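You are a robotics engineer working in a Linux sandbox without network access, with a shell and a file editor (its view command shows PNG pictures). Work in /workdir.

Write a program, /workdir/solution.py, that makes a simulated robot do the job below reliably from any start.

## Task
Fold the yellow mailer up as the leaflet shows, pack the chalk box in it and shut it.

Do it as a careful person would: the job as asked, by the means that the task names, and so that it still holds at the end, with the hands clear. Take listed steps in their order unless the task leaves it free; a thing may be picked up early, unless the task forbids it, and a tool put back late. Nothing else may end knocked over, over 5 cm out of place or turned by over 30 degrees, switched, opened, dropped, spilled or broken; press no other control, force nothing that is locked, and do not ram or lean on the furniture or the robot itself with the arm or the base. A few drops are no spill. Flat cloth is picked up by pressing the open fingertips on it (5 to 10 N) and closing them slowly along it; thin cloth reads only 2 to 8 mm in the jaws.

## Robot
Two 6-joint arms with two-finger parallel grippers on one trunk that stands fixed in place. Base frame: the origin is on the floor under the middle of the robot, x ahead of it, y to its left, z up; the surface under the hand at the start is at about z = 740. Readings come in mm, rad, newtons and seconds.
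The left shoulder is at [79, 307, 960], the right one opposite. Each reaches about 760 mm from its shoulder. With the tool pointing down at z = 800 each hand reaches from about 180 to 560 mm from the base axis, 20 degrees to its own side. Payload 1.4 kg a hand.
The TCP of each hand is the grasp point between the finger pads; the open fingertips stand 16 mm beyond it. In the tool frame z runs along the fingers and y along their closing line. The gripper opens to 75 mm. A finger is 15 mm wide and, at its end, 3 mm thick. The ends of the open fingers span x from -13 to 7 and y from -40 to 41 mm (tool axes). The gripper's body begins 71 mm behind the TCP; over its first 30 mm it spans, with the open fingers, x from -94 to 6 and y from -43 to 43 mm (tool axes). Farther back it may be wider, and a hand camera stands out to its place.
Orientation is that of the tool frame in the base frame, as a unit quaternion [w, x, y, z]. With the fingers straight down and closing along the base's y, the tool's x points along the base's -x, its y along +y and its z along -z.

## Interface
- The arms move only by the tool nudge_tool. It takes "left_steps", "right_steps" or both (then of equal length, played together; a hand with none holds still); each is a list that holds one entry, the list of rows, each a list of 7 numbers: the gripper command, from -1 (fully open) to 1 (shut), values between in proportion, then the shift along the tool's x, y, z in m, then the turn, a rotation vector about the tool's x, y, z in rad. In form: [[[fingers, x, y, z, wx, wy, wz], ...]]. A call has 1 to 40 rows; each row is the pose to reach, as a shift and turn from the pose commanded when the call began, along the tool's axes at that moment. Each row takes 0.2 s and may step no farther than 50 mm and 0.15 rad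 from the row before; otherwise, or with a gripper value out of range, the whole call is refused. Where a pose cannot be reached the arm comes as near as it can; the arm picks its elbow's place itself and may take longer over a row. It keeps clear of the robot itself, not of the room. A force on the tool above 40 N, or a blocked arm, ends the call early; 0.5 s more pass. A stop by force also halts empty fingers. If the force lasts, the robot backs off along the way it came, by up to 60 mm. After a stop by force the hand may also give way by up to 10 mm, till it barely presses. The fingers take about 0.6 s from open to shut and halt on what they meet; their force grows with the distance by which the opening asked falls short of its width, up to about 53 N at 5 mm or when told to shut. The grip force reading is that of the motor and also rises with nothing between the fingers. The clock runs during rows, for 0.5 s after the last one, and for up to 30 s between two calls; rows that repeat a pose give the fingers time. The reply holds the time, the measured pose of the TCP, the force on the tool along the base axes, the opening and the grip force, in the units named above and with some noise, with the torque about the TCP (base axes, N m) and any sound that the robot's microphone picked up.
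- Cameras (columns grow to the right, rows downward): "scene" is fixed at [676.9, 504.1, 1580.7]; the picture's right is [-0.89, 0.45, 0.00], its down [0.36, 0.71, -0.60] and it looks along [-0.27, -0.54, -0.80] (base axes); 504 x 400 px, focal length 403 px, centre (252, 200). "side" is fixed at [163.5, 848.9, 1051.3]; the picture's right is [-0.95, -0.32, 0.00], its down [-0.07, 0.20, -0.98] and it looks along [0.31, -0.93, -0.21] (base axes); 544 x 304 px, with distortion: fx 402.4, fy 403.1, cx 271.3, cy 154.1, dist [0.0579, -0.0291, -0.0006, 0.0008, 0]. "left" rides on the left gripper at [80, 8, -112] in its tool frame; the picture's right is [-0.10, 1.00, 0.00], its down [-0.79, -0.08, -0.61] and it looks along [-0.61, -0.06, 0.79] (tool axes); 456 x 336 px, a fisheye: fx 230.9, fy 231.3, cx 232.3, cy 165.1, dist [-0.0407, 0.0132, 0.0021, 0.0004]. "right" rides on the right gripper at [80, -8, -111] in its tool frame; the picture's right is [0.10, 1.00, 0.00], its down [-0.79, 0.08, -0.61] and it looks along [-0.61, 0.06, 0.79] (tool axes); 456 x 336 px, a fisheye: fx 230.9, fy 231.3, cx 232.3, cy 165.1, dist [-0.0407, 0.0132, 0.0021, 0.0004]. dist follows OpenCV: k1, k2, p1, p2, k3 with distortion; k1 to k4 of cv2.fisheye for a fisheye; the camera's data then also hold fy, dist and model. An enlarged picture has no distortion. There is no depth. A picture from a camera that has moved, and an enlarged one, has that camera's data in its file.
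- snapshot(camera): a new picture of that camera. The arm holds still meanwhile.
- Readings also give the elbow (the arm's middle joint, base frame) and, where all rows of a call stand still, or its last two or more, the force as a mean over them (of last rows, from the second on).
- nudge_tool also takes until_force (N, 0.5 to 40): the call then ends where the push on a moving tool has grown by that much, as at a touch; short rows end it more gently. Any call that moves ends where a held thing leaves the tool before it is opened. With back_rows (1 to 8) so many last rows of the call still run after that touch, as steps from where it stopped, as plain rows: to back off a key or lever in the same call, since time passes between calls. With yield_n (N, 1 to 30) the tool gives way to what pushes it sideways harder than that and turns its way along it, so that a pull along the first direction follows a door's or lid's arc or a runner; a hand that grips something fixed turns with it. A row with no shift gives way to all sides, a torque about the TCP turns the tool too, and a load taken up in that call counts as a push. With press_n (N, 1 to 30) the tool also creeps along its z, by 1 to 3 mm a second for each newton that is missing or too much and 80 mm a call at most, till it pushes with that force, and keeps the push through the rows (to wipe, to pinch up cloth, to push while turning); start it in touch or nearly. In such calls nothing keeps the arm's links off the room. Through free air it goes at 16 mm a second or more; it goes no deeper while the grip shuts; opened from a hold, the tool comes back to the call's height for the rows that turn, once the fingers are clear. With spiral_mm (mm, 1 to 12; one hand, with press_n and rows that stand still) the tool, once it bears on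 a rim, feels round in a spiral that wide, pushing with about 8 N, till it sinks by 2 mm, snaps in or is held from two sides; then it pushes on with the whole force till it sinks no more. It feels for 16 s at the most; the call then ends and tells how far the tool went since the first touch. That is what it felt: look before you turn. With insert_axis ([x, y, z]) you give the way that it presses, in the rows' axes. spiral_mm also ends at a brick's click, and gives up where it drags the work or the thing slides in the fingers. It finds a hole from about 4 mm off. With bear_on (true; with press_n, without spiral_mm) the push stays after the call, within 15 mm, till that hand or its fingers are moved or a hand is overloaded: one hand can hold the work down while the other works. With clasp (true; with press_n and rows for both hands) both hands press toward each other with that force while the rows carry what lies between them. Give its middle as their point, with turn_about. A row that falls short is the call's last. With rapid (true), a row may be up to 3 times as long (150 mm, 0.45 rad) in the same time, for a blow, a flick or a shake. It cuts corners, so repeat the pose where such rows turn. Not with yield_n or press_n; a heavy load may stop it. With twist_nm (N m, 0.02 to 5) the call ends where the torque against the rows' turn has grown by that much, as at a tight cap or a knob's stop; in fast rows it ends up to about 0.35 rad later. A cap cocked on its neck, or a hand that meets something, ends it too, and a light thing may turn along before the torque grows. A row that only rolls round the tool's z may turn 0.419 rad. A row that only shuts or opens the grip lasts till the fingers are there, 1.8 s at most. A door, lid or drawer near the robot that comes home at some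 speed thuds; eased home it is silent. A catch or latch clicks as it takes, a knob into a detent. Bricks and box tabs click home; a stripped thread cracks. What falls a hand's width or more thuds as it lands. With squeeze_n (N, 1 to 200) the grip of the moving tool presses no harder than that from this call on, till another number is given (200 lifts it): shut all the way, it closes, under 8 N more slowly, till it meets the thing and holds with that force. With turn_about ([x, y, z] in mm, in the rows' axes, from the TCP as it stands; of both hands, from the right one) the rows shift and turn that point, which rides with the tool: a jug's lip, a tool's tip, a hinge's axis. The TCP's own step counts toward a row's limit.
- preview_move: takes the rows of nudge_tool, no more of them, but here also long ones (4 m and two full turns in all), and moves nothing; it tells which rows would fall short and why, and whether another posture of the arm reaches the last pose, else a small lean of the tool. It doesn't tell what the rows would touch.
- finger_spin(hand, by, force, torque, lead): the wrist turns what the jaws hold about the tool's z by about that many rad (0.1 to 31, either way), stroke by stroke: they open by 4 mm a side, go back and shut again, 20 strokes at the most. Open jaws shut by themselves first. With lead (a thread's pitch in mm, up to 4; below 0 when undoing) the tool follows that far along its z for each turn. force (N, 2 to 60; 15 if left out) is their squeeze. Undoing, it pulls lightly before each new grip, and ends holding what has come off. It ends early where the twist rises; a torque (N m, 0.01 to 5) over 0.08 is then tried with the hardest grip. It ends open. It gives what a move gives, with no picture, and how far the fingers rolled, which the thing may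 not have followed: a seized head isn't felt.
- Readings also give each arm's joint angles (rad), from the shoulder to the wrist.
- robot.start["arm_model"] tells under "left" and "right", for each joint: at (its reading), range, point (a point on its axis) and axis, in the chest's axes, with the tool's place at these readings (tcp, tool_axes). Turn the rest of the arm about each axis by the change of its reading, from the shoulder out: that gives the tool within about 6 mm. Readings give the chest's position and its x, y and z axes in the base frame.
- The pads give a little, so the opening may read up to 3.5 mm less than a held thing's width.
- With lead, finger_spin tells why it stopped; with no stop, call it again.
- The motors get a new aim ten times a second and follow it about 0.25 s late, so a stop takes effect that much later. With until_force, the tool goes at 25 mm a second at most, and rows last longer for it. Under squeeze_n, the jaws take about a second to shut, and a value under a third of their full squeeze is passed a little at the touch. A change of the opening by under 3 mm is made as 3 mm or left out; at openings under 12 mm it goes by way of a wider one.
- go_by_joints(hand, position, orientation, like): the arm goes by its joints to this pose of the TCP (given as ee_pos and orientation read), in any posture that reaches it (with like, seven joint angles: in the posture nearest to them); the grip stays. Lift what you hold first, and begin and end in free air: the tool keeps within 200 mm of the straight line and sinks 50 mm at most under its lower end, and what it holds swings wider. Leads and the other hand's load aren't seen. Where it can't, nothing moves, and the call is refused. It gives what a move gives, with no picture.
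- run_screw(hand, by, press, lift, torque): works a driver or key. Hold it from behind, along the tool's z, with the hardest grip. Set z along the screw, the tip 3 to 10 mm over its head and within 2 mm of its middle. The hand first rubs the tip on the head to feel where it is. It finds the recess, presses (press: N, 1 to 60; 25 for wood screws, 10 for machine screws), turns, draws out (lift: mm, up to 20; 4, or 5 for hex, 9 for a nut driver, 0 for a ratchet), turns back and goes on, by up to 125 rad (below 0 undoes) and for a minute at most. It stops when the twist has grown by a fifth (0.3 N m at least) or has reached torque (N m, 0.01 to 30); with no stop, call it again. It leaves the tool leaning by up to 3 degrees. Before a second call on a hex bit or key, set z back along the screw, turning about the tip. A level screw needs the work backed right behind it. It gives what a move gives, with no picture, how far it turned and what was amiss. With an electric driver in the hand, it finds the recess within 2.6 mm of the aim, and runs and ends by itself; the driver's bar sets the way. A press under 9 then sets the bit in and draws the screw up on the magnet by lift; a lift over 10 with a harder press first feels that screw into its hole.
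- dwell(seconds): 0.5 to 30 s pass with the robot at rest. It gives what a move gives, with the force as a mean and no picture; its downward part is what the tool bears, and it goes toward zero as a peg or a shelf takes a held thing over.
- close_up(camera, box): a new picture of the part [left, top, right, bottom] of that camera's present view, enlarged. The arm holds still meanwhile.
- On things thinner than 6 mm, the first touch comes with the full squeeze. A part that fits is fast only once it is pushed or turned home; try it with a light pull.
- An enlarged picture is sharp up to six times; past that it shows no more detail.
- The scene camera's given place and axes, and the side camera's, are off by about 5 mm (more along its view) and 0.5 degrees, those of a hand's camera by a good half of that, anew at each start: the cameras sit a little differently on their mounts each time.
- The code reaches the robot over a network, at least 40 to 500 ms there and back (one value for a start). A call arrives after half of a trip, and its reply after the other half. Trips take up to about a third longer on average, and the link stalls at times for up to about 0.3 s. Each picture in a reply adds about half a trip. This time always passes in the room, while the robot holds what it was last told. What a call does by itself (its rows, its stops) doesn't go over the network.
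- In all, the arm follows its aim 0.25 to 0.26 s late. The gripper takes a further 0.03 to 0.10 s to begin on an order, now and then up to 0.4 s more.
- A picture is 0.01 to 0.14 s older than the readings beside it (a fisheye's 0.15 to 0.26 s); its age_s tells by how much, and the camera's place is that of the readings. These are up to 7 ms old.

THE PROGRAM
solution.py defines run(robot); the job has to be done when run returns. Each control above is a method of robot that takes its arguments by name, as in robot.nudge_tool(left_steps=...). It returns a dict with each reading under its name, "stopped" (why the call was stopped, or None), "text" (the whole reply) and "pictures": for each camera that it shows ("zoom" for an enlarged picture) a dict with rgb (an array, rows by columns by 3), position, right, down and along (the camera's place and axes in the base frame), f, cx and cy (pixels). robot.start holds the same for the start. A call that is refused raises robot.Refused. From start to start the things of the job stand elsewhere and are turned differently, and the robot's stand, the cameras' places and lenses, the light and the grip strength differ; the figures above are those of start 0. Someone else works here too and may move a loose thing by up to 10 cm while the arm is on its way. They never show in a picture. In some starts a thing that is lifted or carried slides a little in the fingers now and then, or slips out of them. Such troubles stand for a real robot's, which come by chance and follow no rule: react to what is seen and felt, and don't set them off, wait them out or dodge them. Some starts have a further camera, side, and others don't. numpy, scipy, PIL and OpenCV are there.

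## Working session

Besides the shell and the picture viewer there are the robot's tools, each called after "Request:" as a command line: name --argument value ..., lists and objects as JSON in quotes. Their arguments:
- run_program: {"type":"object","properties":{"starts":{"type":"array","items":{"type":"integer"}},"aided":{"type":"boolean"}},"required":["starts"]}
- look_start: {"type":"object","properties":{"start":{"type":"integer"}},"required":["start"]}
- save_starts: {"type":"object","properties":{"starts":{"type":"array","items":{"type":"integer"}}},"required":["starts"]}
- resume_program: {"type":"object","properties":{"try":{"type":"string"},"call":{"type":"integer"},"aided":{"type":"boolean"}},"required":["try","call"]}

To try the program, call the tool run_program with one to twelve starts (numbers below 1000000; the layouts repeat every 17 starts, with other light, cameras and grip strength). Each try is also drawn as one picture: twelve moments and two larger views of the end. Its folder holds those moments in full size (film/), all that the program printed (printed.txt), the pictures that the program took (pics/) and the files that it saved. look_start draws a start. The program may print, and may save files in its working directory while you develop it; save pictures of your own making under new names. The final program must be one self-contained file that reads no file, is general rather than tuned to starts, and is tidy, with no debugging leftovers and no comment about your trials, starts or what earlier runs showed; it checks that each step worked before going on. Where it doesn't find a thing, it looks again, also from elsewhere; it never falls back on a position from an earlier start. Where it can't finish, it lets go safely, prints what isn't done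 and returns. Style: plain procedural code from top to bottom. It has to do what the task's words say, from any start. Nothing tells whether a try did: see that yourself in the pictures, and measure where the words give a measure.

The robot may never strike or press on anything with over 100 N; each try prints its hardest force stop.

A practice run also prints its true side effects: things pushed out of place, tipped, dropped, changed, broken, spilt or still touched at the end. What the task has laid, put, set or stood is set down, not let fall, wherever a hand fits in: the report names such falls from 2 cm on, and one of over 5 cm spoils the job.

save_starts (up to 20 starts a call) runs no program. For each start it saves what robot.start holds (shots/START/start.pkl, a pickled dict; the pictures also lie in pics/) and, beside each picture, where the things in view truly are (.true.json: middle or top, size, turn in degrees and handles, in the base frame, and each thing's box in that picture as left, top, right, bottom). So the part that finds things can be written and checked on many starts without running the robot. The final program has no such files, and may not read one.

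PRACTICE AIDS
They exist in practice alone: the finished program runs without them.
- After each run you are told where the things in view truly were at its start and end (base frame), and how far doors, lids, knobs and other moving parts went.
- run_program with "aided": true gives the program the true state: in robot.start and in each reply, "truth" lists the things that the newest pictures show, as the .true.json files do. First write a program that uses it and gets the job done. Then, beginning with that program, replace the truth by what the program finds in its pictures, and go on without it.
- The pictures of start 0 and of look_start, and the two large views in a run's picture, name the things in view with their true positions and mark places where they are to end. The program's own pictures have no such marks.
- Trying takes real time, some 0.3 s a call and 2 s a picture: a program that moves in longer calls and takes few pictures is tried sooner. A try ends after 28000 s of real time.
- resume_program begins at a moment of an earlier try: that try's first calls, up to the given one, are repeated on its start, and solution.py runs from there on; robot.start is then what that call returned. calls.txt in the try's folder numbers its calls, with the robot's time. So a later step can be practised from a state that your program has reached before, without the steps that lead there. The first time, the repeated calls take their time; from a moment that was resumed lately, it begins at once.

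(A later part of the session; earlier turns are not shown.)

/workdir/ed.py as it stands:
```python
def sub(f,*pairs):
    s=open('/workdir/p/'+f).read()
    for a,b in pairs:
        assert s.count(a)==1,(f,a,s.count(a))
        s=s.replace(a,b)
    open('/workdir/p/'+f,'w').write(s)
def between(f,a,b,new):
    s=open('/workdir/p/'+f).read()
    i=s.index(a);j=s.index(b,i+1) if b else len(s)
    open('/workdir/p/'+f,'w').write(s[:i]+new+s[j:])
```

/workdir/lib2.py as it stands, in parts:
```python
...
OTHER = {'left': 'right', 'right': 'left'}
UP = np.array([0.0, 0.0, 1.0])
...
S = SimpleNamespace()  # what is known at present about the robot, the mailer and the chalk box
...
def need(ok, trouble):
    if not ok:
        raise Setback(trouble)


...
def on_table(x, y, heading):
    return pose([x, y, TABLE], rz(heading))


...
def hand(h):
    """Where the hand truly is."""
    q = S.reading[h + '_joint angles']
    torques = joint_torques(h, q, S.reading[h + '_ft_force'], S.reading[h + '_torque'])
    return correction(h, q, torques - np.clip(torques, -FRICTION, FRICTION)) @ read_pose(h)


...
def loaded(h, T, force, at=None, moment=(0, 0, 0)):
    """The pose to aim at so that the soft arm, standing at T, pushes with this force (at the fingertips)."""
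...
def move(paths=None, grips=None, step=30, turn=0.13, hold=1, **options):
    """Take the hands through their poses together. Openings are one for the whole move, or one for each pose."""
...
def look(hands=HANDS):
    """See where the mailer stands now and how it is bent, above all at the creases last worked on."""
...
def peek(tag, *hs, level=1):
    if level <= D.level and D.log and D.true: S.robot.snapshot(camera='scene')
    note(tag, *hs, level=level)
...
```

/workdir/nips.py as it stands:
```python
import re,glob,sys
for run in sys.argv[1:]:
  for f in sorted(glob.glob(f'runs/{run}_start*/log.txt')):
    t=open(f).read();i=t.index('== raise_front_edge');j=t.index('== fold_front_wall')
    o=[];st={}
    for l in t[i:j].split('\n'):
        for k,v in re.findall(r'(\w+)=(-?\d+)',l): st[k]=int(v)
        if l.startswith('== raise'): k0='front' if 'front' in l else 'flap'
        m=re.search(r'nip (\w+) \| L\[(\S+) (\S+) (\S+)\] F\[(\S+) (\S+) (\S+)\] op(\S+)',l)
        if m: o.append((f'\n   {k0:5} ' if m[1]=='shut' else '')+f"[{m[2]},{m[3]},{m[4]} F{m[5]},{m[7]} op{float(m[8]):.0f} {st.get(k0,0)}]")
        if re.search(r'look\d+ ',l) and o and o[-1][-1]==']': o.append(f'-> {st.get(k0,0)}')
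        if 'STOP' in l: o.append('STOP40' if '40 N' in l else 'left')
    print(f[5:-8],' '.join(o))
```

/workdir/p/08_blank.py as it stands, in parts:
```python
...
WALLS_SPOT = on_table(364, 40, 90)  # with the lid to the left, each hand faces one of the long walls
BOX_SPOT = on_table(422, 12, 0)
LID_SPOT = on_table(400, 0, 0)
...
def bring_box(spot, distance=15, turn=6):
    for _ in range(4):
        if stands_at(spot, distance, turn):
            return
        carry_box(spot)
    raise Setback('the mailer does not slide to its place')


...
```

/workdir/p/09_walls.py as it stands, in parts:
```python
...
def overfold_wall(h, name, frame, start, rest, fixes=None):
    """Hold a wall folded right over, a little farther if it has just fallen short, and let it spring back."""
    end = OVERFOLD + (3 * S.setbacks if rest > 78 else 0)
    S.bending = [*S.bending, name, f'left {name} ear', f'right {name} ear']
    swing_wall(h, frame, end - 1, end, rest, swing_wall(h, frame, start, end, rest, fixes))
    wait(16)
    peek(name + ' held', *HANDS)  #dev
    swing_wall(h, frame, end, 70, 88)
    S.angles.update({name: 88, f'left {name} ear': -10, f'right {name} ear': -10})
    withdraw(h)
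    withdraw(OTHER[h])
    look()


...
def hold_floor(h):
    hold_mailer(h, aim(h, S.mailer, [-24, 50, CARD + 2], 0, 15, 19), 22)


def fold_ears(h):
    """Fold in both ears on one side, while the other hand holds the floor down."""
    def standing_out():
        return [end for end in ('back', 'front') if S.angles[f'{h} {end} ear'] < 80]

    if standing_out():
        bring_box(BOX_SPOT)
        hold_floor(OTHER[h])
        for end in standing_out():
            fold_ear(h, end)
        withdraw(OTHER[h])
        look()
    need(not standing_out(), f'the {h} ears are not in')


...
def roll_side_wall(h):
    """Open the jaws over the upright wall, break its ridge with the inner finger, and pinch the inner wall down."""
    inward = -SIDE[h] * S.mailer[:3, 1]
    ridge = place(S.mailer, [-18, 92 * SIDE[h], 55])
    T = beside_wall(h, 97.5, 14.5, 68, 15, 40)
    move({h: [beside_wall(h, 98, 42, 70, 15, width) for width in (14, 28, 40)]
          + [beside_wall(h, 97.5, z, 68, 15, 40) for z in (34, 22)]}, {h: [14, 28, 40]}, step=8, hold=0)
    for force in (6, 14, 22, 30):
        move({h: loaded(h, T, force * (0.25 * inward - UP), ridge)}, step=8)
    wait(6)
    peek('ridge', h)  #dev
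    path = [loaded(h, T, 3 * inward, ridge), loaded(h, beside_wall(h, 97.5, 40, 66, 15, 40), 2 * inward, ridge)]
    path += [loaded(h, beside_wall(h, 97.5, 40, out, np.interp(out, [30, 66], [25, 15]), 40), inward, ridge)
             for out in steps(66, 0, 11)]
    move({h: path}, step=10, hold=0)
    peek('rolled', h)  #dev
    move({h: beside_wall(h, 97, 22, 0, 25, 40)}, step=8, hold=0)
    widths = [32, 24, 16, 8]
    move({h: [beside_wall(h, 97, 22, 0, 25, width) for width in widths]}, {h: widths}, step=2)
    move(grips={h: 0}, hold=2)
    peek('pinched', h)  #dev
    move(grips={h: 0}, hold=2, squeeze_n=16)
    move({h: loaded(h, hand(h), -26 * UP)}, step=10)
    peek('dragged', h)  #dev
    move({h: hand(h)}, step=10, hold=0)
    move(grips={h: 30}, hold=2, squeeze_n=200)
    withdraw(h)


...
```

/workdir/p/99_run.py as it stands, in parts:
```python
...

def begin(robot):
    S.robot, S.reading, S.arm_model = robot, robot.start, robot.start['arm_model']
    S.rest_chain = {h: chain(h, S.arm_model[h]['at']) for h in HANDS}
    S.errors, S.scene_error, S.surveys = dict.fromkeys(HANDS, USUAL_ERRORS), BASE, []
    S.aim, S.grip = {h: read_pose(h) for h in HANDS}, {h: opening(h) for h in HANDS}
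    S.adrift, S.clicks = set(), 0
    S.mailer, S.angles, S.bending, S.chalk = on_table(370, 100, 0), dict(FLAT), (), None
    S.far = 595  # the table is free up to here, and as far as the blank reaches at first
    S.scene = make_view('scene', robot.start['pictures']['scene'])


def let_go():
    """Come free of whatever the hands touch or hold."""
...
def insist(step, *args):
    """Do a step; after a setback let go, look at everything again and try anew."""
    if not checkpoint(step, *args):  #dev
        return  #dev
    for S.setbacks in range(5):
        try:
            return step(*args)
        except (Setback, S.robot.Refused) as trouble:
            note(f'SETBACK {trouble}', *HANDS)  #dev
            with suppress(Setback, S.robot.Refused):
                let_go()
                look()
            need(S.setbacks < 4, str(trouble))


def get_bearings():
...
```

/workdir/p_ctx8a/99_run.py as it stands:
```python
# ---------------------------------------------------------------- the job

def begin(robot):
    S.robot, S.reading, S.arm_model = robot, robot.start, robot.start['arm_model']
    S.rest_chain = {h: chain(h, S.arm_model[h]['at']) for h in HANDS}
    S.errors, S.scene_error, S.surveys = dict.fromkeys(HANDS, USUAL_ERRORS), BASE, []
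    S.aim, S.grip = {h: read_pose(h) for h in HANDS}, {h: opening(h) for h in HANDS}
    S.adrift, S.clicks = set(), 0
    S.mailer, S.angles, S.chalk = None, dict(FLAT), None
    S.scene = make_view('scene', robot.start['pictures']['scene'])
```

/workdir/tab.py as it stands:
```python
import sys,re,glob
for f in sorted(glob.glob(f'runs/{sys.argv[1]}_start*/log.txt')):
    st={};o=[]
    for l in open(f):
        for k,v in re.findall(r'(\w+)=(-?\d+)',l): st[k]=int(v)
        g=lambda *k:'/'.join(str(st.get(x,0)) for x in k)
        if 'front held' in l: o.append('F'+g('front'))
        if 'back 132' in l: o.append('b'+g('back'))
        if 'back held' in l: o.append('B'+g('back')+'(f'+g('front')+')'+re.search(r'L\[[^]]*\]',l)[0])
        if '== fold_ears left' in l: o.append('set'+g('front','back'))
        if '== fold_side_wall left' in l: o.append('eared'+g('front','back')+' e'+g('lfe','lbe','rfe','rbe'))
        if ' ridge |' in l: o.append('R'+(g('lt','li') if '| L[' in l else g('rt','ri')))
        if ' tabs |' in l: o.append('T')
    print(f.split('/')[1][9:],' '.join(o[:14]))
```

```bash
cd /workdir; cp solution.py sol_070.py; grep -H -E "SETBACK|STOP|Traceback" runs/070_start*/log.txt | grep -v "held thing\|left the" | sed -E 's/runs.070_start//; s/.log.txt//; s/\| L\[.*//' | cut -c1-140; python3 tab.py 070 | cut -c1-200; awk '/== fold_side_wall right/,0' runs/070_start106/log.txt | cut -c1-210 | head -40
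```

```text
102:430 SETBACK the edge of the front panel has not come up 
103:290 SETBACK the edge of the left inner panel has not come up 
103:562 SETBACK the edge of the flap panel has not come up 
106:536 SETBACK the front wall is not upright 
106:1191 SETBACK the right side wall is not locked 
106:1285 SETBACK the right side wall is not locked 
106:1378 SETBACK the right side wall is not locked 
106:1475 SETBACK the right side wall is not locked 
106:1574 SETBACK the right side wall is not locked 
107:416 SETBACK the edge of the front panel has not come up 
107:STOP stopped in row 4 (left hand): the force on the tool passed its limit at 40 N (the readings are from after the 
107:1101 SETBACK the arm was stopped: stopped in row 4 (left hand): the force on the tool passed its limit at 40 N (the readings are from af
108:431 SETBACK the edge of the front panel has not come up 
112:450 SETBACK the edge of the front panel has not come up 
112:503 SETBACK the edge of the front panel has not come up 
112:603 SETBACK the edge of the flap panel has not come up 
113:381 SETBACK the edge of the front panel has not come up 
114:STOP stopped in row 1 (left hand): the force on the tool passed its limit at 40 N (the readings are from after the 
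114:437 SETBACK the arm was stopped: stopped in row 1 (left hand): the force on the tool passed its limit at 40 N (the readings are from aft
114:486 SETBACK the edge of the flap panel has not come up 
116:450 SETBACK the edge of the front panel has not come up 
116:511 SETBACK the edge of the front panel has not come up 
116:554 SETBACK the edge of the front panel has not come up 
118:376 SETBACK the edge of the front panel has not come up 
102 F150 b123 B149(f99)L[11 22 18] set89/89 eared85/85 e88/89/89/90 R103/51 R91/38
103 F154 b125 B148(f105)L[12 19 17] set92/88 eared86/84 e89/88/88/88 R101/49 R101/39
106 F38 F150 b123 B151(f101)L[10 21 18] set90/91 eared86/86 e88/88/91/88 R101/45 R88/36 R60/63 R63/58 R53/68 R51/70
107 F150 b122 B151(f99)L[10 21 18] set89/91 eared85/87 e90/87/90/88 R101/50 R92/38
108 F153 b123 B151(f101)L[10 24 18] set92/90 eared88/86 e88/88/89/89 R100/46 R100/41
109 F157 b122 B149(f107)L[11 21 18] set94/89 eared90/85 e90/88/91/89 R103/52 R101/39
110 F152 b126 B150(f98)L[9 22 18] set91/90 eared88/86 e90/87/88/89 R101/50 R100/43
112 F151 b121 B148(f102)L[14 23 17] set90/88 eared86/84 e89/89/89/89 R101/48 R92/40
113 F152 b121 B149(f102)L[11 21 18] set91/89 eared86/85 e88/88/90/88 R103/49 R100/42
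114 F155 b126 B150(f102)L[9 20 18] set93/90 eared88/86 e89/88/88/87 R102/48 R100/42
116 F149 b124 B150(f98)L[12 23 18] set89/90 eared85/85 e87/91/88/88 R96/45 R100/44
118 F153 b125 B150(f102)L[9 20 18] set92/89 eared88/86 e89/87/88/90 R103/45 R101/40
== fold_side_wall right call 483 t 1102 real 3067
1122 hold | L[-24 54 4] F[-1 1 25]
1124 look30 q0.87 M[411 8] -4 err[-1.5 1.7] 0.0 ri:14/21 ro:3/0 lbe:86/90 lfe:83/90
1140 raised | L[-24 53 4] F[-1 2 24] | R[-20 -98 43] F[-2 -3 4] | rbe=90 ri=25 ro=90
1156 ridge | R[-19 -90 22] F[3 2 24] op42.1 | rfe=89 ri=36 ro=87 rt=88
1163 rolled | R[-22 -77 40] F[-4 -5 0] op40.2 | ri=59 ro=90 rt=56
STOP stopped in row 13 (right hand): the held thing left the tool; the commanded pose is now the measured one
1172 pinched | R[-17 -93 22] F[0 -1 0] op5.6 | ri=108 rt=72
KEY right hand row 13 (row 13: the arm would meet the robot's body; short by 4.0 mm and 0.017 rad)
1177 dragged | R[-19 -88 19] F[3 3 20] op6.1 | front=87 ri=105 rt=75
1191 look31 q0.80 M[411 8] -3 err[-1.3 1.3] 0.1 ri:90/63 rt:91/51 lbe:85/90 li:87/91 lfe:85/90 | rbe=88 ri=63 ro=52 rt=51
1191 SETBACK the right side wall is not locked | L[-69 75 251] F[2 -1 1] | R[-59 -91 253] F[4 0 0]
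1206 look32 q0.82 M[411 8] -4 err[-1.5 1.9] -0.0 rfe:94/90 ri:51/63 rt:40/51 lbe:83/90 li:86/91 lfe:85/90
1221 hold | L[-27 55 3] F[-2 1 24]
1224 look33 q0.83 M[411 8] -4 err[-1.5 2.1] -0.1 rfe:94/90 ri:52/63 rt:41/51 lbe:82/90 li:86/91 lfe:83/90
1236 raised | L[-27 55 3] F[-2 1 24] | R[-19 -99 42] F[1 -3 -1] | rbe=90 ro=90
1252 ridge | R[-22 -91 22] F[2 0 26] op42.6 | ro=81 rt=60
1259 rolled | R[-21 -77 41] F[-3 -3 0] op40.2 | ro=90 rt=52
1266 pinched | R[-16 -93 21] F[1 1 0] op5.4 | ri=107 rt=74
KEY right hand row 14 (row 14: the arm would meet the robot's body; short by 10.0 mm and 0.035 rad)
1271 dragged | R[-19 -89 17] F[2 3 20] op6.1 | ri=104 rt=76
1285 look34 q0.80 M[412 7] -4 err[-1.1 1.2] 0.2 rfe:93/89 ri:90/63 rt:91/50 lbe:81/90 li:86/90 lfe:84/90 | ri=63 ro=52 rt=50
1285 SETBACK the right side wall is not locked | L[-69 77 251] F[-1 0 -1] | R[-61 -90 252] F[-3 -1 -1]
1294 look35 q0.82 M[412 7] -4 err[-1.1 1.5] -0.2 rfe:93/89 ri:51/63 rt:41/50 lbe:81/90 li:85/90 lfe:85/90
1311 hold | L[-26 54 3] F[-2 2 25] | rbe=88
1314 look36 q0.79 M[411 8] -4 err[-1.6 2.1] -0.1 rfe:92/89 ri:51/63 rt:41/50 lbe:81/90 li:85/90 lfe:84/90
1328 raised | L[-25 53 3] F[-2 1 25] | R[-19 -99 43] F[0 -2 1] | rbe=90 ro=90
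1344 ridge | R[-23 -91 21] F[4 -1 25] op42.6 | rbe=89 ri=58 ro=82 rt=63
1351 rolled | R[-22 -80 40] F[-6 -6 1] op40.3 | ri=63 ro=90 rt=52
1359 pinched | R[-17 -93 22] F[1 1 0] op5.4 | ri=107 rt=73
KEY right hand row 14 (row 14: the arm would meet the robot's body; short by 9.0 mm and 0.035 rad)
1364 dragged | R[-19 -90 18] F[2 2 21] op6.1
1378 look37 q0.80 M[412 6] -4 err[-0.8 0.9] -0.1 rfe:94/89 ri:90/63 rt:91/51 lbe:81/90 li:85/91 lfe:85/90 rbe:92/88 | ri=63 ro=52 rt=51
1378 SETBACK the right side wall is not locked | L[-71 76 250] F[-1 0 -1] | R[-60 -89 253] F[-2 1 -1]
1393 look38 q0.82 M[412 6] -4 err[-1. 1.2] -0.5 rfe:93/89 ri:51/63 rt:41/51 lbe:81/90 li:84/91 lfe:86/90 rbe:92/88
1409 hold | L[-26 54 3] F[-1 2 24]
1412 look39 q0.79 M[411 7] -4 err[-1.4 2.1] -0.2 rfe:93/89 ri:51/63 rt:41/51 lbe:81/90 li:84/91 lfe:84/90 rbe:92/88
1426 raised | L[-24 53 3] F[-1 2 24] | R[-20 -99 43] F[-2 -2 3] | ro=90
1442 ridge | R[-24 -91 21] F[3 -2 26] op42.1 | front=89 ri=68 ro=80 rt=53
1449 rolled | R[-22 -79 40] F[-4 -6 0] op39.8 | ri=64 ro=90
```

```bash
cd /workdir && for d in runs/070_start* runs/067_start{18,19,21,26,28,30,31,32,34,37}; do echo -n "${d##*start} "; awk '/== fold_side_wall left/{f=1} /== pack_chalk/{f=0} f' $d/log.txt | awk '/ look/{m=$4" "$5" "$6} /pinched/{p=$0; sub(/.*op/,"op",p)} /^KEY.*body/{k="BODY"} /^KEY heard/{printf "[%s]", substr($0,11,14)} /dragged/{s=$0; sub(/^[0-9]+ dragged \| /,"",s); printf " {%s | %s | %s %s}", m,p,s,k; k=""} /tabs \|/{printf " TABS"} END{print ""}' | sed -E 's/ \| / /g; s/(front|back|[lr][fb]e)=[0-9]+ ?//g' | cut -c1-260; done
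```

```text
102 [click, click] {M[423 8] -0 op5.7 li=108 lt=72 L[-14 92 22] F[3 -1 24] op6.2 li=91 lt=89 }[click, click] {M[423 10] -0 op5.5 ri=103 rt=78 R[-16 -92 18] F[2 1 25] op6.2 ri=91 rt=90 }
103 [click, click] {M[419 12] -0 op5.5 li=106 lt=74 L[-22 93 7] F[4 -2 17] op6.3 li=88 lt=93 }[click, click] {M[419 14] -1 op5.7 ri=95 rt=86 R[-20 -94 13] F[2 1 20] op6.3 ri=90 rt=91 }
106 [click, click] {M[419 10] -0 op5.6 li=106 lt=75 L[-17 94 20] F[0 0 23] op6.2 li=91 lt=89 } {M[411 8] -4 op5.6 ri=108 rt=72 R[-19 -88 19] F[3 3 20] op6.1 ri=105 rt=75 BODY} {M[411 8] -4 op5.4 ri=107 rt=74 R[-19 -89 17] F[2 3 20] op6.1 ri=104 rt=76 BODY} {M[411 
107 [click, click] {M[419 13] -0 op5.6 li=106 lt=75 L[-19 89 14] F[3 -3 20] op6.4 li=92 lt=89 }[click, click] {M[422 14] 0 op5.6 ri=109 rt=72 R[-20 -90 11] F[3 3 18] op6.2 ri=90 rt=91 }
108 [click, click] {M[421 11] 0 op5.6 li=98 lt=82 L[-19 91 17] F[-1 0 25] op6.2 li=91 lt=89 }[click, click] {M[417 11] -1 op5.6 ri=99 rt=81 R[-18 -92 20] F[0 1 25] op6.2 ri=90 rt=90 }
109 [click, click] {M[422 12] 0 op5.6 li=105 lt=75 L[-19 95 18] F[0 2 25] op6.3 li=92 lt=89 }[click, click] {M[420 13] -1 op5.6 ri=99 rt=81 R[-19 -95 18] F[1 -1 24] op6.3 ri=91 rt=89 }
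110 [click, click] {M[418 11] 0 op5.7 li=102 lt=78 L[-18 91 19] F[1 -1 24] op6.2 li=92 lt=89 }[click, click] {M[414 10] -2 op5.4 ri=110 rt=70 R[-18 -88 18] F[2 2 23] op6.5 ri=92 rt=89 }
112 [click, click] {M[418 8] -0 op5.6 li=105 lt=76 L[-21 90 9] F[4 -5 18] op6.3 li=87 lt=93 }[click, click] {M[413 9] -2 op5.6 ri=106 rt=74 R[-24 -88 5] F[6 4 16] op6.3 ri=87 rt=94 }
113 [click, click] {M[418 13] 0 op8.3 li=103 lo=90 lt=72 L[-16 91 18] F[2 -2 24] op6.2 li=91 lt=89 }[click, click] {M[418 15] 0 op5.5 ri=109 rt=71 R[-16 -94 18] F[0 1 24] op6.2 ri=89 rt=91 }
114 [click, click] {M[421 9] -0 op5.4 li=109 lt=71 L[-18 90 12] F[3 -1 21] op6.5 li=86 lt=95 }[click, click] {M[422 10] 0 op5.8 ri=106 rt=74 R[-17 -92 16] F[3 0 21] op6.5 ri=90 rt=91 }
116 [click, click] {M[420 11] 0 op5.5 li=112 lt=69 L[-19 88 11] F[5 -3 20] op6.5 li=92 lt=89 }[click, click] {M[414 12] -2 op5.5 ri=108 ro=90 rt=73 R[-20 -87 16] F[2 4 21] op6.5 ri=89 rt=92 }
118 [click, click] {M[421 12] 0 op5.6 li=109 lt=71 L[-15 89 14] F[5 -4 18] op6.3 li=87 lt=93 }[click, click] {M[420 12] -1 op5.7 ri=97 rt=84 R[-20 -92 11] F[3 1 20] op6.4 ri=85 rt=96 }
18 [click, click] {M[419 13] -1 op8.3 li=103 lt=72 L[-14 91 18] F[3 -3 24] op6.1 li=90 lt=91 }[click, click] {M[420 14] -1 op5.6 ri=108 rt=72 R[-18 -94 20] F[0 -1 26] op6.5 ri=91 rt=89 }
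19 [click, click] {M[420 9] 0 op5.6 li=108 lt=72 L[-19 88 19] F[1 -1 23] op6.2 li=91 lt=90 }[click, click] {M[416 7] -1 op5.7 ri=99 rt=82 R[-18 -90 17] F[2 2 24] op6.2 ri=91 rt=89 }
21 [click, click] {M[419 13] -1 op5.6 li=111 lo=90 lt=69 L[-17 93 16] F[2 -2 20] op6.3 li=89 lt=91 } {M[413 12] -4 op5.6 ri=109 rt=71 R[-19 -88 17] F[2 3 20] op6.1 ri=102 rt=78 BODY}[click, click] {M[413 13] -4 op5.6 ri=110 rt=70 R[-19 -90 16] F[2 3 20] op6.1 ri=
26 [click, click] {M[420 10] 0 op5.8 li=96 lt=84 L[-19 93 8] F[4 -1 16] op6.2 li=86 lt=95 }[click, click] {M[420 9] -0 op5.8 ri=98 rt=83 R[-19 -92 7] F[4 2 17] op6.2 ri=84 rt=97 }
28 [click, click] {M[417 12] 1 op5.5 li=113 lt=67 L[-18 90 13] F[3 -3 19] op6.2 li=87 lt=93 }[click, click] {M[414 12] -0 op5.8 ri=108 rt=72 R[-19 -94 17] F[1 0 24] op6.2 ri=91 rt=90 }
30 [click, click] {M[420 10] 0 op5.5 li=112 lt=68 L[-19 93 15] F[3 -1 20] op6.4 li=91 lt=90 }[click, click] {M[417 11] -1 op5.7 ri=97 rt=84 R[-21 -89 15] F[1 2 23] op6.2 ri=91 rt=90 }
31 [click, click] {M[420 11] 0 op5.5 li=105 lt=75 L[-20 87 16] F[3 -3 22] op6.5 li=91 lt=89 }[click, click] {M[416 10] -1 op5.5 ri=105 rt=75 R[-20 -89 14] F[2 4 22] op6.5 ri=91 rt=90 }
32 [click, click] {M[418 11] 0 op8.6 li=101 lt=74 L[-19 90 9] F[5 -3 17] op6.2 li=88 lt=93 }[click, click] {M[418 13] 1 op5.6 ri=94 rt=86 R[-16 -93 12] F[5 2 19] op6.2 ri=88 rt=93 }
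34 [click, click] {M[418 9] 0 op5.8 li=108 lt=73 L[-17 94 19] F[1 0 25] op6.2 li=92 lt=89 }[click, click] {M[418 10] 0 op5.8 ri=108 rt=72 R[-16 -92 19] F[2 2 25] op6.2 ri=89 rt=92 }
37 [click, click] {M[421 11] -0 op5.5 li=107 lt=74 L[-18 95 16] F[2 -1 23] op6.2 li=91 lt=90 }[click, click] {M[419 13] -1 op5.5 ri=106 rt=75 R[-18 -90 19] F[3 2 24] op6.7 ri=89 rt=91 }
```

```bash
cd /workdir && awk '/== fold_ears right/{f=1} /== fold_side_wall right/{f=0} f' runs/070_start107/log.txt | cut -c1-200 | head -30; grep -h "^KEY.*hand" runs/070_start*/log.txt | sed -E 's/row [0-9]+ //; s/row [0-9]+://; s/short by.*//' | sort | uniq -c; cat dry2.py | head -60
```

```text
== fold_ears right call 378 t 876 real 2518
893 hold | L[-30 50 1] F[1 0 22]
896 look23 q0.92 M[418 14] -0 err[-1.3 1.2] 0.1 
914 right back ear held | R[34 -62 8] F[-1 -1 2] | rbe=148
930 look24 q0.92 M[418 14] 0 err[-1.2 1.7] 0.2 | rbe=88
950 right front ear held | R[-33 -61 9] F[-2 -2 1] | rfe=150
966 look25 q0.91 M[418 15] -0 err[-0.8 1.6] 0.0 | rfe=90
977 look26 q0.93 M[418 14] 0 err[-0.9 1. ] 0.2 
== fold_side_wall left call 425 t 977 real 2725
993 hold | R[-28 -51 1] F[3 1 21]
995 look27 q0.84 M[419 13] -0 err[-0.7 0.1] 0.0 
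1010 raised | L[-18 98 43] F[-1 1 1] | R[-30 -50 1] F[1 2 22] | lbe=89 li=24 lo=87 lt=1
1027 ridge | L[-20 85 26] F[3 1 27] op42.4 | li=50 lo=90 lt=101
1034 rolled | L[-21 76 41] F[-4 4 1] op40.0 | li=54 lt=62
STOP stopped in row 13 (left hand): the held thing left the tool; the commanded pose is now the measured one
1042 pinched | L[-18 93 21] F[0 0 0] op5.6 | li=106 lt=75
KEY heard click, click
1048 dragged | L[-19 89 14] F[3 -3 20] op6.4 | li=92 lt=89
1062 look28 q0.92 M[414 13] -2 err[-0.1 0.4] 0.1 li:86/92 | front=87
== press_tabs_home left call 470 t 1062 real 2955
      1 KEY right hand ( joint 4 at its end (1 is at the shoulder); 
      5 KEY right hand ( the arm would meet the robot's body; 
exec(open('lib2.py').read())
import sys
tf=place
src=open('src/coll.py').read();exec(src[:src.index('def arm_pts')])
st=pickle.load(open('shots/0/start.pkl','rb'))
GP={}
def cloud(h,T,op):
    k=(h,int(op/8))
    if k not in GP: GP[k]=gripper_pts(h,op,5)[::2]
    q,sp=ik(h,T);_,ax,pt=chain(h,q);W=place(T,[-44,0,-166.4]);o=unit(pt[4]-W)
    return np.vstack([place(T,GP[k]),_cyl(W+o*20,W+o*80,31,14),_cyl(pt[3]-ax[3]*35,pt[3]+ax[3]*35,32,14),_cyl(pt[3],W+o*50,25,14),_cyl(pt[2],pt[3],34,20)]),sp
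def plat(A,X): return np.hypot(np.maximum(A[:,0]-X,0),np.maximum(np.abs(A[:,2]-842)-24,0))[np.abs(A[:,1])<440].min(initial=99)
NAMES=[n for n,p in PANELS.items() for _ in range(len(p.rim)+len(p.face))];BALLS=np.array([(539,382,773),(494,399,773),(473,413,773),(455,500,773),(481,458,773)]);WORST={};LOAD=[False];STAGE=['']
class Mock:
    Refused=KeyError
    def __init__(s): s.T={h:HOME[h].copy() for h in HANDS};s.op={h:75. for h in HANDS};s.t=0;s.n=0;s.A={};s.start={**st,**s.read0()}
    def read0(s):
        S.arm_model=st['arm_model'];S.rest_chain={h:chain(h,S.arm_model[h]['at']) for h in HANDS};return s.read()
    def read(s):
        r=dict(clock=round(s.t,1),stopped=None)
        for h in HANDS:
            q=Rotation.from_matrix(s.T[h][:3,:3]).as_quat()
            r.update({h+'_ee_pos':s.T[h][:3,3],h+'_orientation':q[[3,0,1,2]],h+'_joint angles':ik(h,s.T[h])[0],h+'_ft_force':np.zeros(3),h+'_torque':np.zeros(3),h+'_opening':max(FLOOR[0],s.op[h]),h+'_grip_force':0})
        return r
    def nudge_tool(s,**kw):
        T0={h:s.T[h].copy() for h in HANDS};R={h:kw[h+'_steps'][0] for h in HANDS if h+'_steps' in kw};n=len(list(R.values())[0]);w={}
        def low(k,v): w[k]=min(w.get(k,1e9),v)
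        f=sys._getframe(2);names=[]
        while f.f_code.co_name in('trace','settle','move','play','travel','park','withdraw','take_views','look','go_through','hold_down'): names.append(f.f_code.co_name);f=f.f_back
        card=cKDTree(card_points()) if 'travel' in names else None
        for h in R:
            P=[np.zeros(7)]+[np.array(x) for x in R[h]]
            for a,b in zip(P,P[1:]): assert np.linalg.norm(a[1:4]-b[1:4])<=.05 and np.linalg.norm(rotvec(rotv(a[4:]).T@rotv(b[4:])))<=.15
        for i in range(n):
            for h in R: x=R[h][i];s.T[h]=T0[h]@pose(np.array(x[1:4])*1000,rotv(x[4:]));s.op[h]=(1-x[0])*37.5
            if i%2 and i<n-1: continue
            for h in R:
                A,sp=cloud(h,s.T[h],s.op[h]);s.A[h]=A;low(h[0]+':spare',sp*100)
                low(h[0]+':body',plat(A,155) if LOAD[0] else plat(A,180))
                if not LOAD[0]:
                    low(h[0]+':far',np.maximum(S.far-A[:,0]+(A[:,2]-TABLE)*.3,-90-A[:,1]).min());dd=np.linalg.norm(A[:,None]-BALLS,axis=2)-33;low(h[0]+':ball',dd.min());s.info=getattr(s,'info',{})
                    if dd.min()==w[h[0]+':ball']: k,b=np.unravel_index(dd.argmin(),dd.shape);s.info[h[0]+':ball']=f"{BALLS[b][:2]} at{A[k].round()} tool{place(inv(s.T[h]),A[k]).round()}"
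                    if PARKED[0]: low(h[0]+':chalk',np.linalg.norm(np.maximum(np.abs(A-[550,-180,752])-[26,50,12],0),axis=1).min())
                    if card is not None:
                        d,j=card.query(A);k=d.argmin();low(h[0]+':card',d[k]);s.info=getattr(s,'info',{})
                        if d[k]==w[h[0]+':card']: s.info[h[0]+':card']=f"{names[-1]} {i+1}/{n} {NAMES[j[k]]} tool{place(inv(s.T[h]),A[k]).round().astype(int).tolist()}"
            if len(s.A)==2:
                d,j=cKDTree(s.A['left']).query(s.A['right'],distance_upper_bound=80);k=d.argmin();low('arms',d[k]);s.info=getattr(s,'info',{})
                if d[k]<=w['arms'] or 'arms' not in s.info: s.info['arms']='' if d[k]>80 else f"{i+1}/{n} L{place(inv(s.T['left']),s.A['left'][j[k]]).round().astype(int).tolist()} R{place(inv(s.T['right']),s.A['right'][k]).round().astype(int).tolist()}"
        s.t+=n*.2+.7;s.n+=1
        for k,v in w.items(): WORST[k]=min(WORST.get(k,(1e9,'')),(v,f'{f.f_code.co_name}:{f.f_lineno}'+(' '+s.info[k] if 'card' in k or 'ball' in k or k=='arms' else 'T' if card is not None else '')))
        return s.read()
    def dwell(s,seconds): s.t+=seconds;return s.read()
FLOOR=[1.5];PARKED=[False];UNLOADED={}
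_loaded,_hand=loaded,hand
def loaded(h,T,*a,**k):
    L=_loaded(h,T,*a,**k) if LOAD[0] else T
    UNLOADED[h]=(L,T);return L
def hand(h):
    T=_hand(h)
```

```bash
cd /workdir && awk '/== fold_side_wall right/{f=1} /== pack_chalk/{f=0} f' runs/070_start107/log.txt | cut -c1-200 | head -14; grep -B3 -A2 "joint 4 at" runs/070_start*/log.txt | cut -c1-200; grep -h " hold | " runs/070_start*/log.txt | sed -E 's/.*(F\[[^]]*\]).*/\1/' | awk '{gsub(/\]/,"",$3); print $3}' | sort -n | uniq -c | tr '\n' ' '; grep -n "110[0-9]\|109[0-9]" runs/070_start107/calls.txt | tail -12 | cut -c1-220
```

```text
== fold_side_wall right call 470 t 1062 real 2955
1080 hold | L[-31 50 1] F[0 1 24]
1083 look29 q0.92 M[414 14] -2 err[-0.8 1.6] 0.2 
1099 raised | L[-30 49 1] F[1 0 23] | R[-18 -98 42] F[0 -2 2] | ri=25 ro=90
   mailer now [422.2  26.4] -3
STOP stopped in row 4 (left hand): the force on the tool passed its limit at 40 N (the readings are from after the 
1101 SETBACK the arm was stopped: stopped in row 4 (left hand): the force on the tool passed its limit at 40 N (the readings are from after the stop); the commanded pose is now the measured one | L[-2
   mailer now [414.8  44.2] -3
1109 look30 q0.87 M[408 48] -3 err[-0.7 0.9] 0.2 li:87/92 flap:20/17 | ro=45
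   mailer now [428.2   9.6] 0
1162 look31 q0.90 M[422 13] 0 err[-0.8 1.2] 0.2 li:87/92 | front=90
1178 hold | L[-28 50 2] F[1 0 24]
1181 look32 q0.90 M[422 14] 0 err[-0.8 1.8] 0.1 li:87/92
1193 raised | L[-28 50 1] F[1 1 24] | R[-18 -99 46] F[-2 0 3] | ro=88
runs/070_start108/log.txt-314 nip roll | R[-8 0 20] F[-4 -5 21] op49.6 | ri=44 rt=1
runs/070_start108/log.txt-   mailer now [348.6  54.2] 7
runs/070_start108/log.txt-STOP stopped in row 5 (right hand): the held thing left the tool; the commanded pose is now the measured one
runs/070_start108/log.txt:KEY right hand row 3 (row 3: joint 4 at its end (1 is at the shoulder); short by 25.0 mm and 0.017 rad)
runs/070_start108/log.txt-326 look5 q0.96 M[354 53] 7 err[-0.2 0.1] -0.1 | ri=20
runs/070_start108/log.txt-== raise_front_edge call 117 t 326 real 1322
      1 14       1 15       3 16       2 17       3 18       1 19       2 20       1 21      11 22      11 23      26 24      22 25       2 26       2 27       1 28       1 29 486:486 1097.8 s nudge_tool
487:487 1098.9 s nudge_tool
488:488 1099.1 s snapshot
489:489 1100.7 s nudge_tool
490:490 1101.6 s nudge_tool
491:491 1103.2 s nudge_tool
492:492 1107.2 s nudge_tool
493:493 1108.0 s go_by_joints
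494:494 1109.0 s go_by_joints
495:495 1109.2 s snapshot
496:496 1109.5 s snapshot
497:497 1109.9 s close_up
```

```bash
cd /workdir && python3 nips.py 070 | cut -c1-200; cat d4.py
```

```text
070_start102 
   front [-19,-2,1 F0,27 op67 0] [-15,-1,12 F-4,26 op65 26] [-5,0,13 F-8,27 op47 10] -> 10 
   front [-20,-2,1 F0,26 op67 10] [-15,-3,13 F-6,28 op64 37] [-10,-1,17 F-7,27 op61 54] -> 26 
   flap  [-14,1,1 F0,26 op66 0] [-12,0,12 F-4,27 op63 28] [-9,-1,18 F-5,25 op60 44] -> 21
070_start103 
   front [-19,-1,-2 F-2,24 op66 0] [-17,0,11 F-7,26 op63 26] [-14,0,17 F-9,26 op59 42] -> 21 
   flap  [-13,1,-1 F-1,25 op66 0] [-3,1,6 F-1,22 op46 5] -> 5 
   flap  [-14,2,-1 F0,25 op66 5] [-10,0,9 F-3,25 op62 29] [-9,-1,16 F-6,25 op58 44] -> 19
070_start106 
   front [-21,-4,2 F-1,27 op67 0] [-17,-3,12 F-4,28 op64 26] [-12,-3,17 F-6,28 op60 42] -> 21 
   flap  [-14,3,2 F0,27 op66 0] [-11,1,12 F-4,27 op63 27] [-9,1,18 F-5,25 op58 42] -> 21
070_start107 
   front [-24,1,1 F0,26 op60 0] [-11,2,7 F-6,25 op33 0] -> 0 
   front [-22,0,-1 F-2,25 op66 0] [-19,1,12 F-6,26 op63 27] [-16,1,19 F-9,24 op59 42] -> 21 
   flap  [-15,1,-1 F0,24 op66 0] [-11,0,10 F-4,26 op63 27] [-9,0,16 F-6,25 op59 42] -> 21
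070_start108 
   front [-18,-1,1 F-2,26 op66 0] [-16,1,13 F-5,26 op62 26] [-7,0,15 F-8,21 op43 10] -> 10 
   front [-17,-1,1 F-1,26 op65 10] [-15,-1,13 F-5,26 op61 37] [-12,1,19 F-8,26 op55 52] -> 21 
   flap  [-13,1,0 F0,26 op66 0] [-11,-1,11 F-6,26 op63 26] [-8,0,17 F-7,26 op58 40] -> 20
070_start109 
   front [-19,-2,3 F0,28 op68 0] [-15,-3,14 F-3,28 op66 27] [-11,-1,18 F-5,28 op63 44] -> 22 
   flap  [-15,1,2 F0,27 op64 0] [-13,0,12 F-5,27 op61 26] [-11,0,18 F-7,26 op57 41] -> 21
070_start110 
   front [-19,-2,-1 F-2,26 op68 0] [-15,2,12 F-5,25 op66 27] [-12,2,18 F-10,26 op64 45] -> 22 
   flap  [-14,0,-1 F0,25 op66 0] [-11,-1,9 F-5,25 op62 26] [-9,0,16 F-7,26 op58 41] -> 20
070_start112 
   front [-23,0,-1 F-1,25 op63 0] [-6,1,5 F-6,25 op32 0] -> 0 
   front [-19,1,-2 F-2,25 op66 0] [-8,1,7 F-7,25 op43 5] -> 5 
   front [-20,-1,-2 F-2,25 op66 5] [-17,0,10 F-7,26 op63 32] [-13,0,17 F-10,24 op57 46] -> 23 
   flap  [-15,0,-2 F-1,24 op67 0] [-4,0,6 F-1,24 op49 6] -> 6 
   flap  [-15,-1,-2 F0,24 op66 6] [-9,-2,8 F-3,24 op62 33] [-7,-2,15 F-6,23 op58 49] -> 23
070_start113 
   front [-22,-1,2 F1,26 op66 0] [-8,-2,9 F-6,26 op39 0] -> 0 
   front [-19,-2,1 F0,26 op68 0] [-16,-1,13 F-6,26 op66 27] [-11,0,19 F-8,26 op64 44] -> 22 
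   flap  [-14,1,-1 F-1,25 op66 0] [-10,2,10 F-4,26 op64 27] [-7,1,17 F-6,24 op61 43] -> 21
070_start114 
   front [-19,-1,0 F-1,25 op68 0] [-15,1,12 F-5,26 op66 27] [-11,2,19 F-8,26 op63 44] -> 22 STOP40 
   flap  [-14,-1,0 F0,25 op66 0] [-10,0,11 F-3,26 op62 25] [2,-4,10 F-6,24 op33 7] -> 7 
   flap  [-14,1,0 F0,25 op66 7] [-10,-1,11 F-5,27 op63 34] [-8,-2,17 F-7,27 op59 50] -> 24
070_start116 
   front [-21,-1,0 F-2,25 op67 0] [-7,0,8 F-5,25 op37 0] -> 0 
   front [-19,2,0 F-1,26 op66 0] [-11,5,9 F-3,26 op51 0] [2,3,9 F-7,24 op21 0] -> 0 
   front [-20,0,-1 F0,25 op66 0] [-12,3,9 F-5,25 op47 6] -> 6 
   front [-18,2,0 F-2,26 op67 6] [-16,4,13 F-7,26 op64 33] [-13,4,20 F-10,25 op61 51] -> 24 
   flap  [-14,1,-1 F-1,23 op64 0] [-11,1,9 F-4,25 op61 25] [-10,2,16 F-7,25 op57 40] -> 20
070_start118 
   front [-20,-1,1 F1,25 op66 0] [-6,0,7 F-5,25 op38 0] -> 0 
   front [-20,0,0 F0,26 op68 0] [-17,0,13 F-6,27 op66 27] [-12,1,18 F-9,26 op63 44] -> 21 
   flap  [-15,3,0 F0,26 op65 0] [-11,1,10 F-5,26 op63 25] [-9,-1,17 F-7,28 op60 42] -> 21
exec(open('dry2.py').read())
for load in (False,True):
    print('LOAD',load);fresh(on_table(310,35,4),load);S.setbacks=0;S.first_spot=S.mailer;S.chalk=CHALK_REST;PARKED[0]=True
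    for h in HANDS: do(raise_side_edge,h,floor=62)
    do(raise_front_edge,floor=62);do(raise_flap_edge,floor=62);do(fold_front_wall);do(fold_back_wall)
    for h in HANDS: do(fold_ears,h)
    for h in HANDS: do(fold_side_wall,h)
    do(press_tabs_home,'left');PARKED[0]=False
    do(pack_chalk,floor=52)
    for f in (crease_wings,crease_flap,flatten_wings,lower_lid,shut_lid): do(f)
    print(S.robot.t)
```

```bash
cd /workdir && for d in 070_start106 067_start27 067_start33 070_start113; do echo "-- $d"; awk '/== fold_front_wall/{f=1} /== fold_back_wall/{f=0} f' runs/$d/log.txt | cut -c1-170 | head -9; done; awk '/== raise_side_edge left/{f=1} /== raise_side_edge right/{f=0} f' runs/070_start103/log.txt | cut -c1-150; grep -B5 -A3 "STOP.*40 N" runs/070_start114/log.txt | cut -c1-170
```

```text
-- 070_start106
== fold_front_wall call 177 t 458 real 1623
476 hold | L[8 39 4] F[1 2 29]
480 look11 q0.92 M[364 51] 86 err[2.4 0.5] 0.1 
520 front held | L[6 39 4] F[0 2 28] | R[-29 -29 5] F[-1 0 0] | front=38
536 look12 q0.94 M[364 51] 86 err[2.5 0.7] 0.1 flap:26/21
536 SETBACK the front wall is not upright | L[173 79 173] F[-2 1 -1] | R[7 67 173] F[1 0 -1]
549 look13 q0.94 M[363 50] 85 err[1.6 0.9] -0.1 ri:17/21 flap:25/21
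564 hold | L[10 38 4] F[2 2 27]
567 look14 q0.93 M[363 51] 86 err[2.5 0.8] 0.0 ri:17/21
-- 067_start27
== fold_front_wall call 236 t 581 real 1663
599 hold | L[9 43 0] F[0 0 26]
602 look16 q0.87 M[362 46] 87 err[1.9 1.1] 0.1 
643 front held | L[8 43 0] F[-1 -2 25] | R[-27 -31 2] F[1 -3 -1] | front=39
659 look17 q0.95 M[361 45] 86 err[0.9 1.2] -0.1 
659 SETBACK the front wall is not upright | L[174 77 171] F[-1 -1 1] | R[7 68 171] F[0 -1 -1]
675 look18 q0.95 M[361 45] 86 err[0.1 1.7] -0.2 
691 hold | L[9 43 0] F[-1 -2 24]
695 look19 q0.93 M[362 46] 86 err[1.4 0.8] -0.0 
-- 067_start33
== fold_front_wall call 198 t 488 real 1471
506 hold | L[10 42 2] F[0 -1 25]
509 look13 q0.93 M[368 40] 88 err[1.5 0.2] -0.1 
547 front held | L[8 43 2] F[0 0 26] | R[-25 -34 7] F[0 -1 0] | front=34
562 look14 q0.96 M[367 39] 88 err[1.6 1.2] -0.0 flap:26/20
562 SETBACK the front wall is not upright | L[178 72 174] F[0 -1 0] | R[8 68 174] F[0 0 -1]
577 look15 q0.96 M[368 39] 88 err[0.9 0.8] -0.1 flap:26/20
594 hold | L[10 44 3] F[2 1 26]
597 look16 q0.95 M[368 40] 88 err[1.8 0.3] 0.1 flap:23/20
-- 070_start113
== fold_front_wall call 191 t 476 real 1609
494 hold | L[8 43 2] F[0 0 25]
498 look12 q0.95 M[367 38] 84 err[1.3 0.6] 0.0 lt:2/-1
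538 front held | L[8 43 2] F[1 0 25] | R[-20 -38 17] F[-2 0 9] | front=152 lfe=-40 rfe=-40
554 look13 q0.94 M[366 37] 84 err[0.5 0.7] -0.1 lt:3/-1 | front=91 lfe=-21 rfe=-21
== raise_side_edge left call 74 t 224 real 877
276 nip shut | L[-17 1 -1] F[-1 1 20] op66.5
279 nip roll | L[-16 -2 14] F[-5 0 19] op59.4 | li=19 lt=11
281 nip roll | L[3 2 9] F[-3 3 17] op22.7 | li=5 lt=2
290 look4 q0.96 M[311 41] 3 err[-0.3 0.6] 0.1 
290 SETBACK the edge of the left inner panel has not come up | L[10 93 156] F[1 0 0] | R[4 -74 159] F[1 1 0]
300 look5 q0.96 M[311 40] 3 err[-0.4 -0.3] 0.1 
324 nip shut | L[-16 1 -1] F[1 1 22] op66.8
327 nip roll | L[-15 -2 14] F[-6 -1 20] op60.2 | li=30 lt=9
329 nip roll | L[-8 1 20] F[-8 2 19] op51.2 | li=52 lt=0
   mailer now [304.8  18.6] 0
STOP stopped in row 4 (left hand): the held thing left the tool; the commanded pose is now the measured one
340 look6 q0.96 M[312 26] 1 err[-0.5 0.7] -0.1 | li=23
400 nip shut | L[-19 -1 0] F[-1 0 25] op67.7
403 nip roll | L[-15 1 12] F[-5 0 26] op65.9 | front=27
404 nip roll | L[-11 2 19] F[-8 0 26] op63.0 | front=44
417 look9 q0.91 M[367 42] 86 err[0.7 0.2] -0.1 | front=22
== raise_flap_edge call 160 t 417 real 1535
STOP stopped in row 1 (left hand): the force on the tool passed its limit at 40 N (the readings are from after the 
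437 SETBACK the arm was stopped: stopped in row 1 (left hand): the force on the tool passed its limit at 40 N (the readings are from after the stop); the commanded pose i
   mailer now [356.9  18.5] 86
449 look10 q0.90 M[364 20] 86 err[1. 0.2] 0.2 
```

```bash
cd /workdir && python3 d4.py > d4_before.txt 2>&1; cat > e.py <<'EOF'
from ed import *
sub('08_blank.py',("BOX_SPOT = on_table(422, 12, 0)","BOX_SPOT = on_table(426, 12, 0)"))
sub('09_walls.py',
("(3 * S.setbacks if rest > 78 else 0)","(3 * min(S.setbacks, 2) if rest > 78 else 0)"),
("""    move({h: loaded(h, hand(h), -26 * UP)}, step=10)
    peek('dragged', h)  #dev
""","""    pinched = hand(h)
    for force in (26, 31):
        if not S.clicks:
            move({h: loaded(h, pinched, -force * UP)}, step=10)
            peek('dragged', h)  #dev
"""),
("""        bring_box(BOX_SPOT)
        hold_floor(OTHER[h])
        S.clicks""","""        bring_box(BOX_SPOT, 12, 3.2)
        hold_floor(OTHER[h])
        S.clicks"""))
sub('99_run.py',
("for S.setbacks in range(5):","for S.setbacks in range(TRIES):"),
("""            with suppress(Setback, S.robot.Refused):
                let_go()
                look()
            need(S.setbacks < 4, str(trouble))
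""","""            with suppress(Setback, S.robot.Refused):
                let_go()
                look()
            need(S.setbacks < TRIES - 1, str(trouble))
            print('Trying again:', str(trouble)[:90])
"""),
("def begin(robot):","TRIES = 7  # for each step\n\n\ndef begin(robot):"))
EOF
python3 e.py; sh mk.sh; python3 d4.py > d4_after.txt 2>&1; diff d4_before.txt d4_after.txt | cut -c1-230
```

```text
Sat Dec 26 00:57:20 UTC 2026
9,11c9,11
< fold_ears ('right',) 72s 34c r:chalk=8@fold_ear:1431 arms=43@fold_ear:1432 2/2 L[-2, -42, -84] R[97, 5, -109] 
< fold_side_wall ('left',) 53s 29c arms=43@roll_side_wall:1503 3/3 L[-96, -69, -166] R[-90, 73, -165] 
< fold_side_wall ('right',) 53s 29c arms=45@roll_side_wall:1503 3/3 L[-94, -70, -172] R[-92, 71, -163] 
---
> fold_ears ('right',) 72s 34c r:chalk=5@fold_ear:1431 arms=43@fold_ear:1432 2/2 L[-2, -42, -84] R[97, 5, -109] 
> fold_side_wall ('left',) 54s 30c arms=44@roll_side_wall:1503 3/3 L[-96, -68, -166] R[-90, 72, -165] 
> fold_side_wall ('right',) 54s 30c  
18,19c18,19
< shut_lid  51s 21c l:far=10@tuck_flap:1735 
< 786.9000000000002
---
> shut_lid  51s 21c l:far=10@tuck_flap:1738 
> 788.7000000000002
29,30c29,30
< fold_side_wall ('left',) 66s 29c  
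< fold_side_wall ('right',) 66s 29c  
---
> fold_side_wall ('left',) 68s 30c  
> fold_side_wall ('right',) 68s 30c  
38c38
< 849.8999999999996
---
> 853.8999999999999
```

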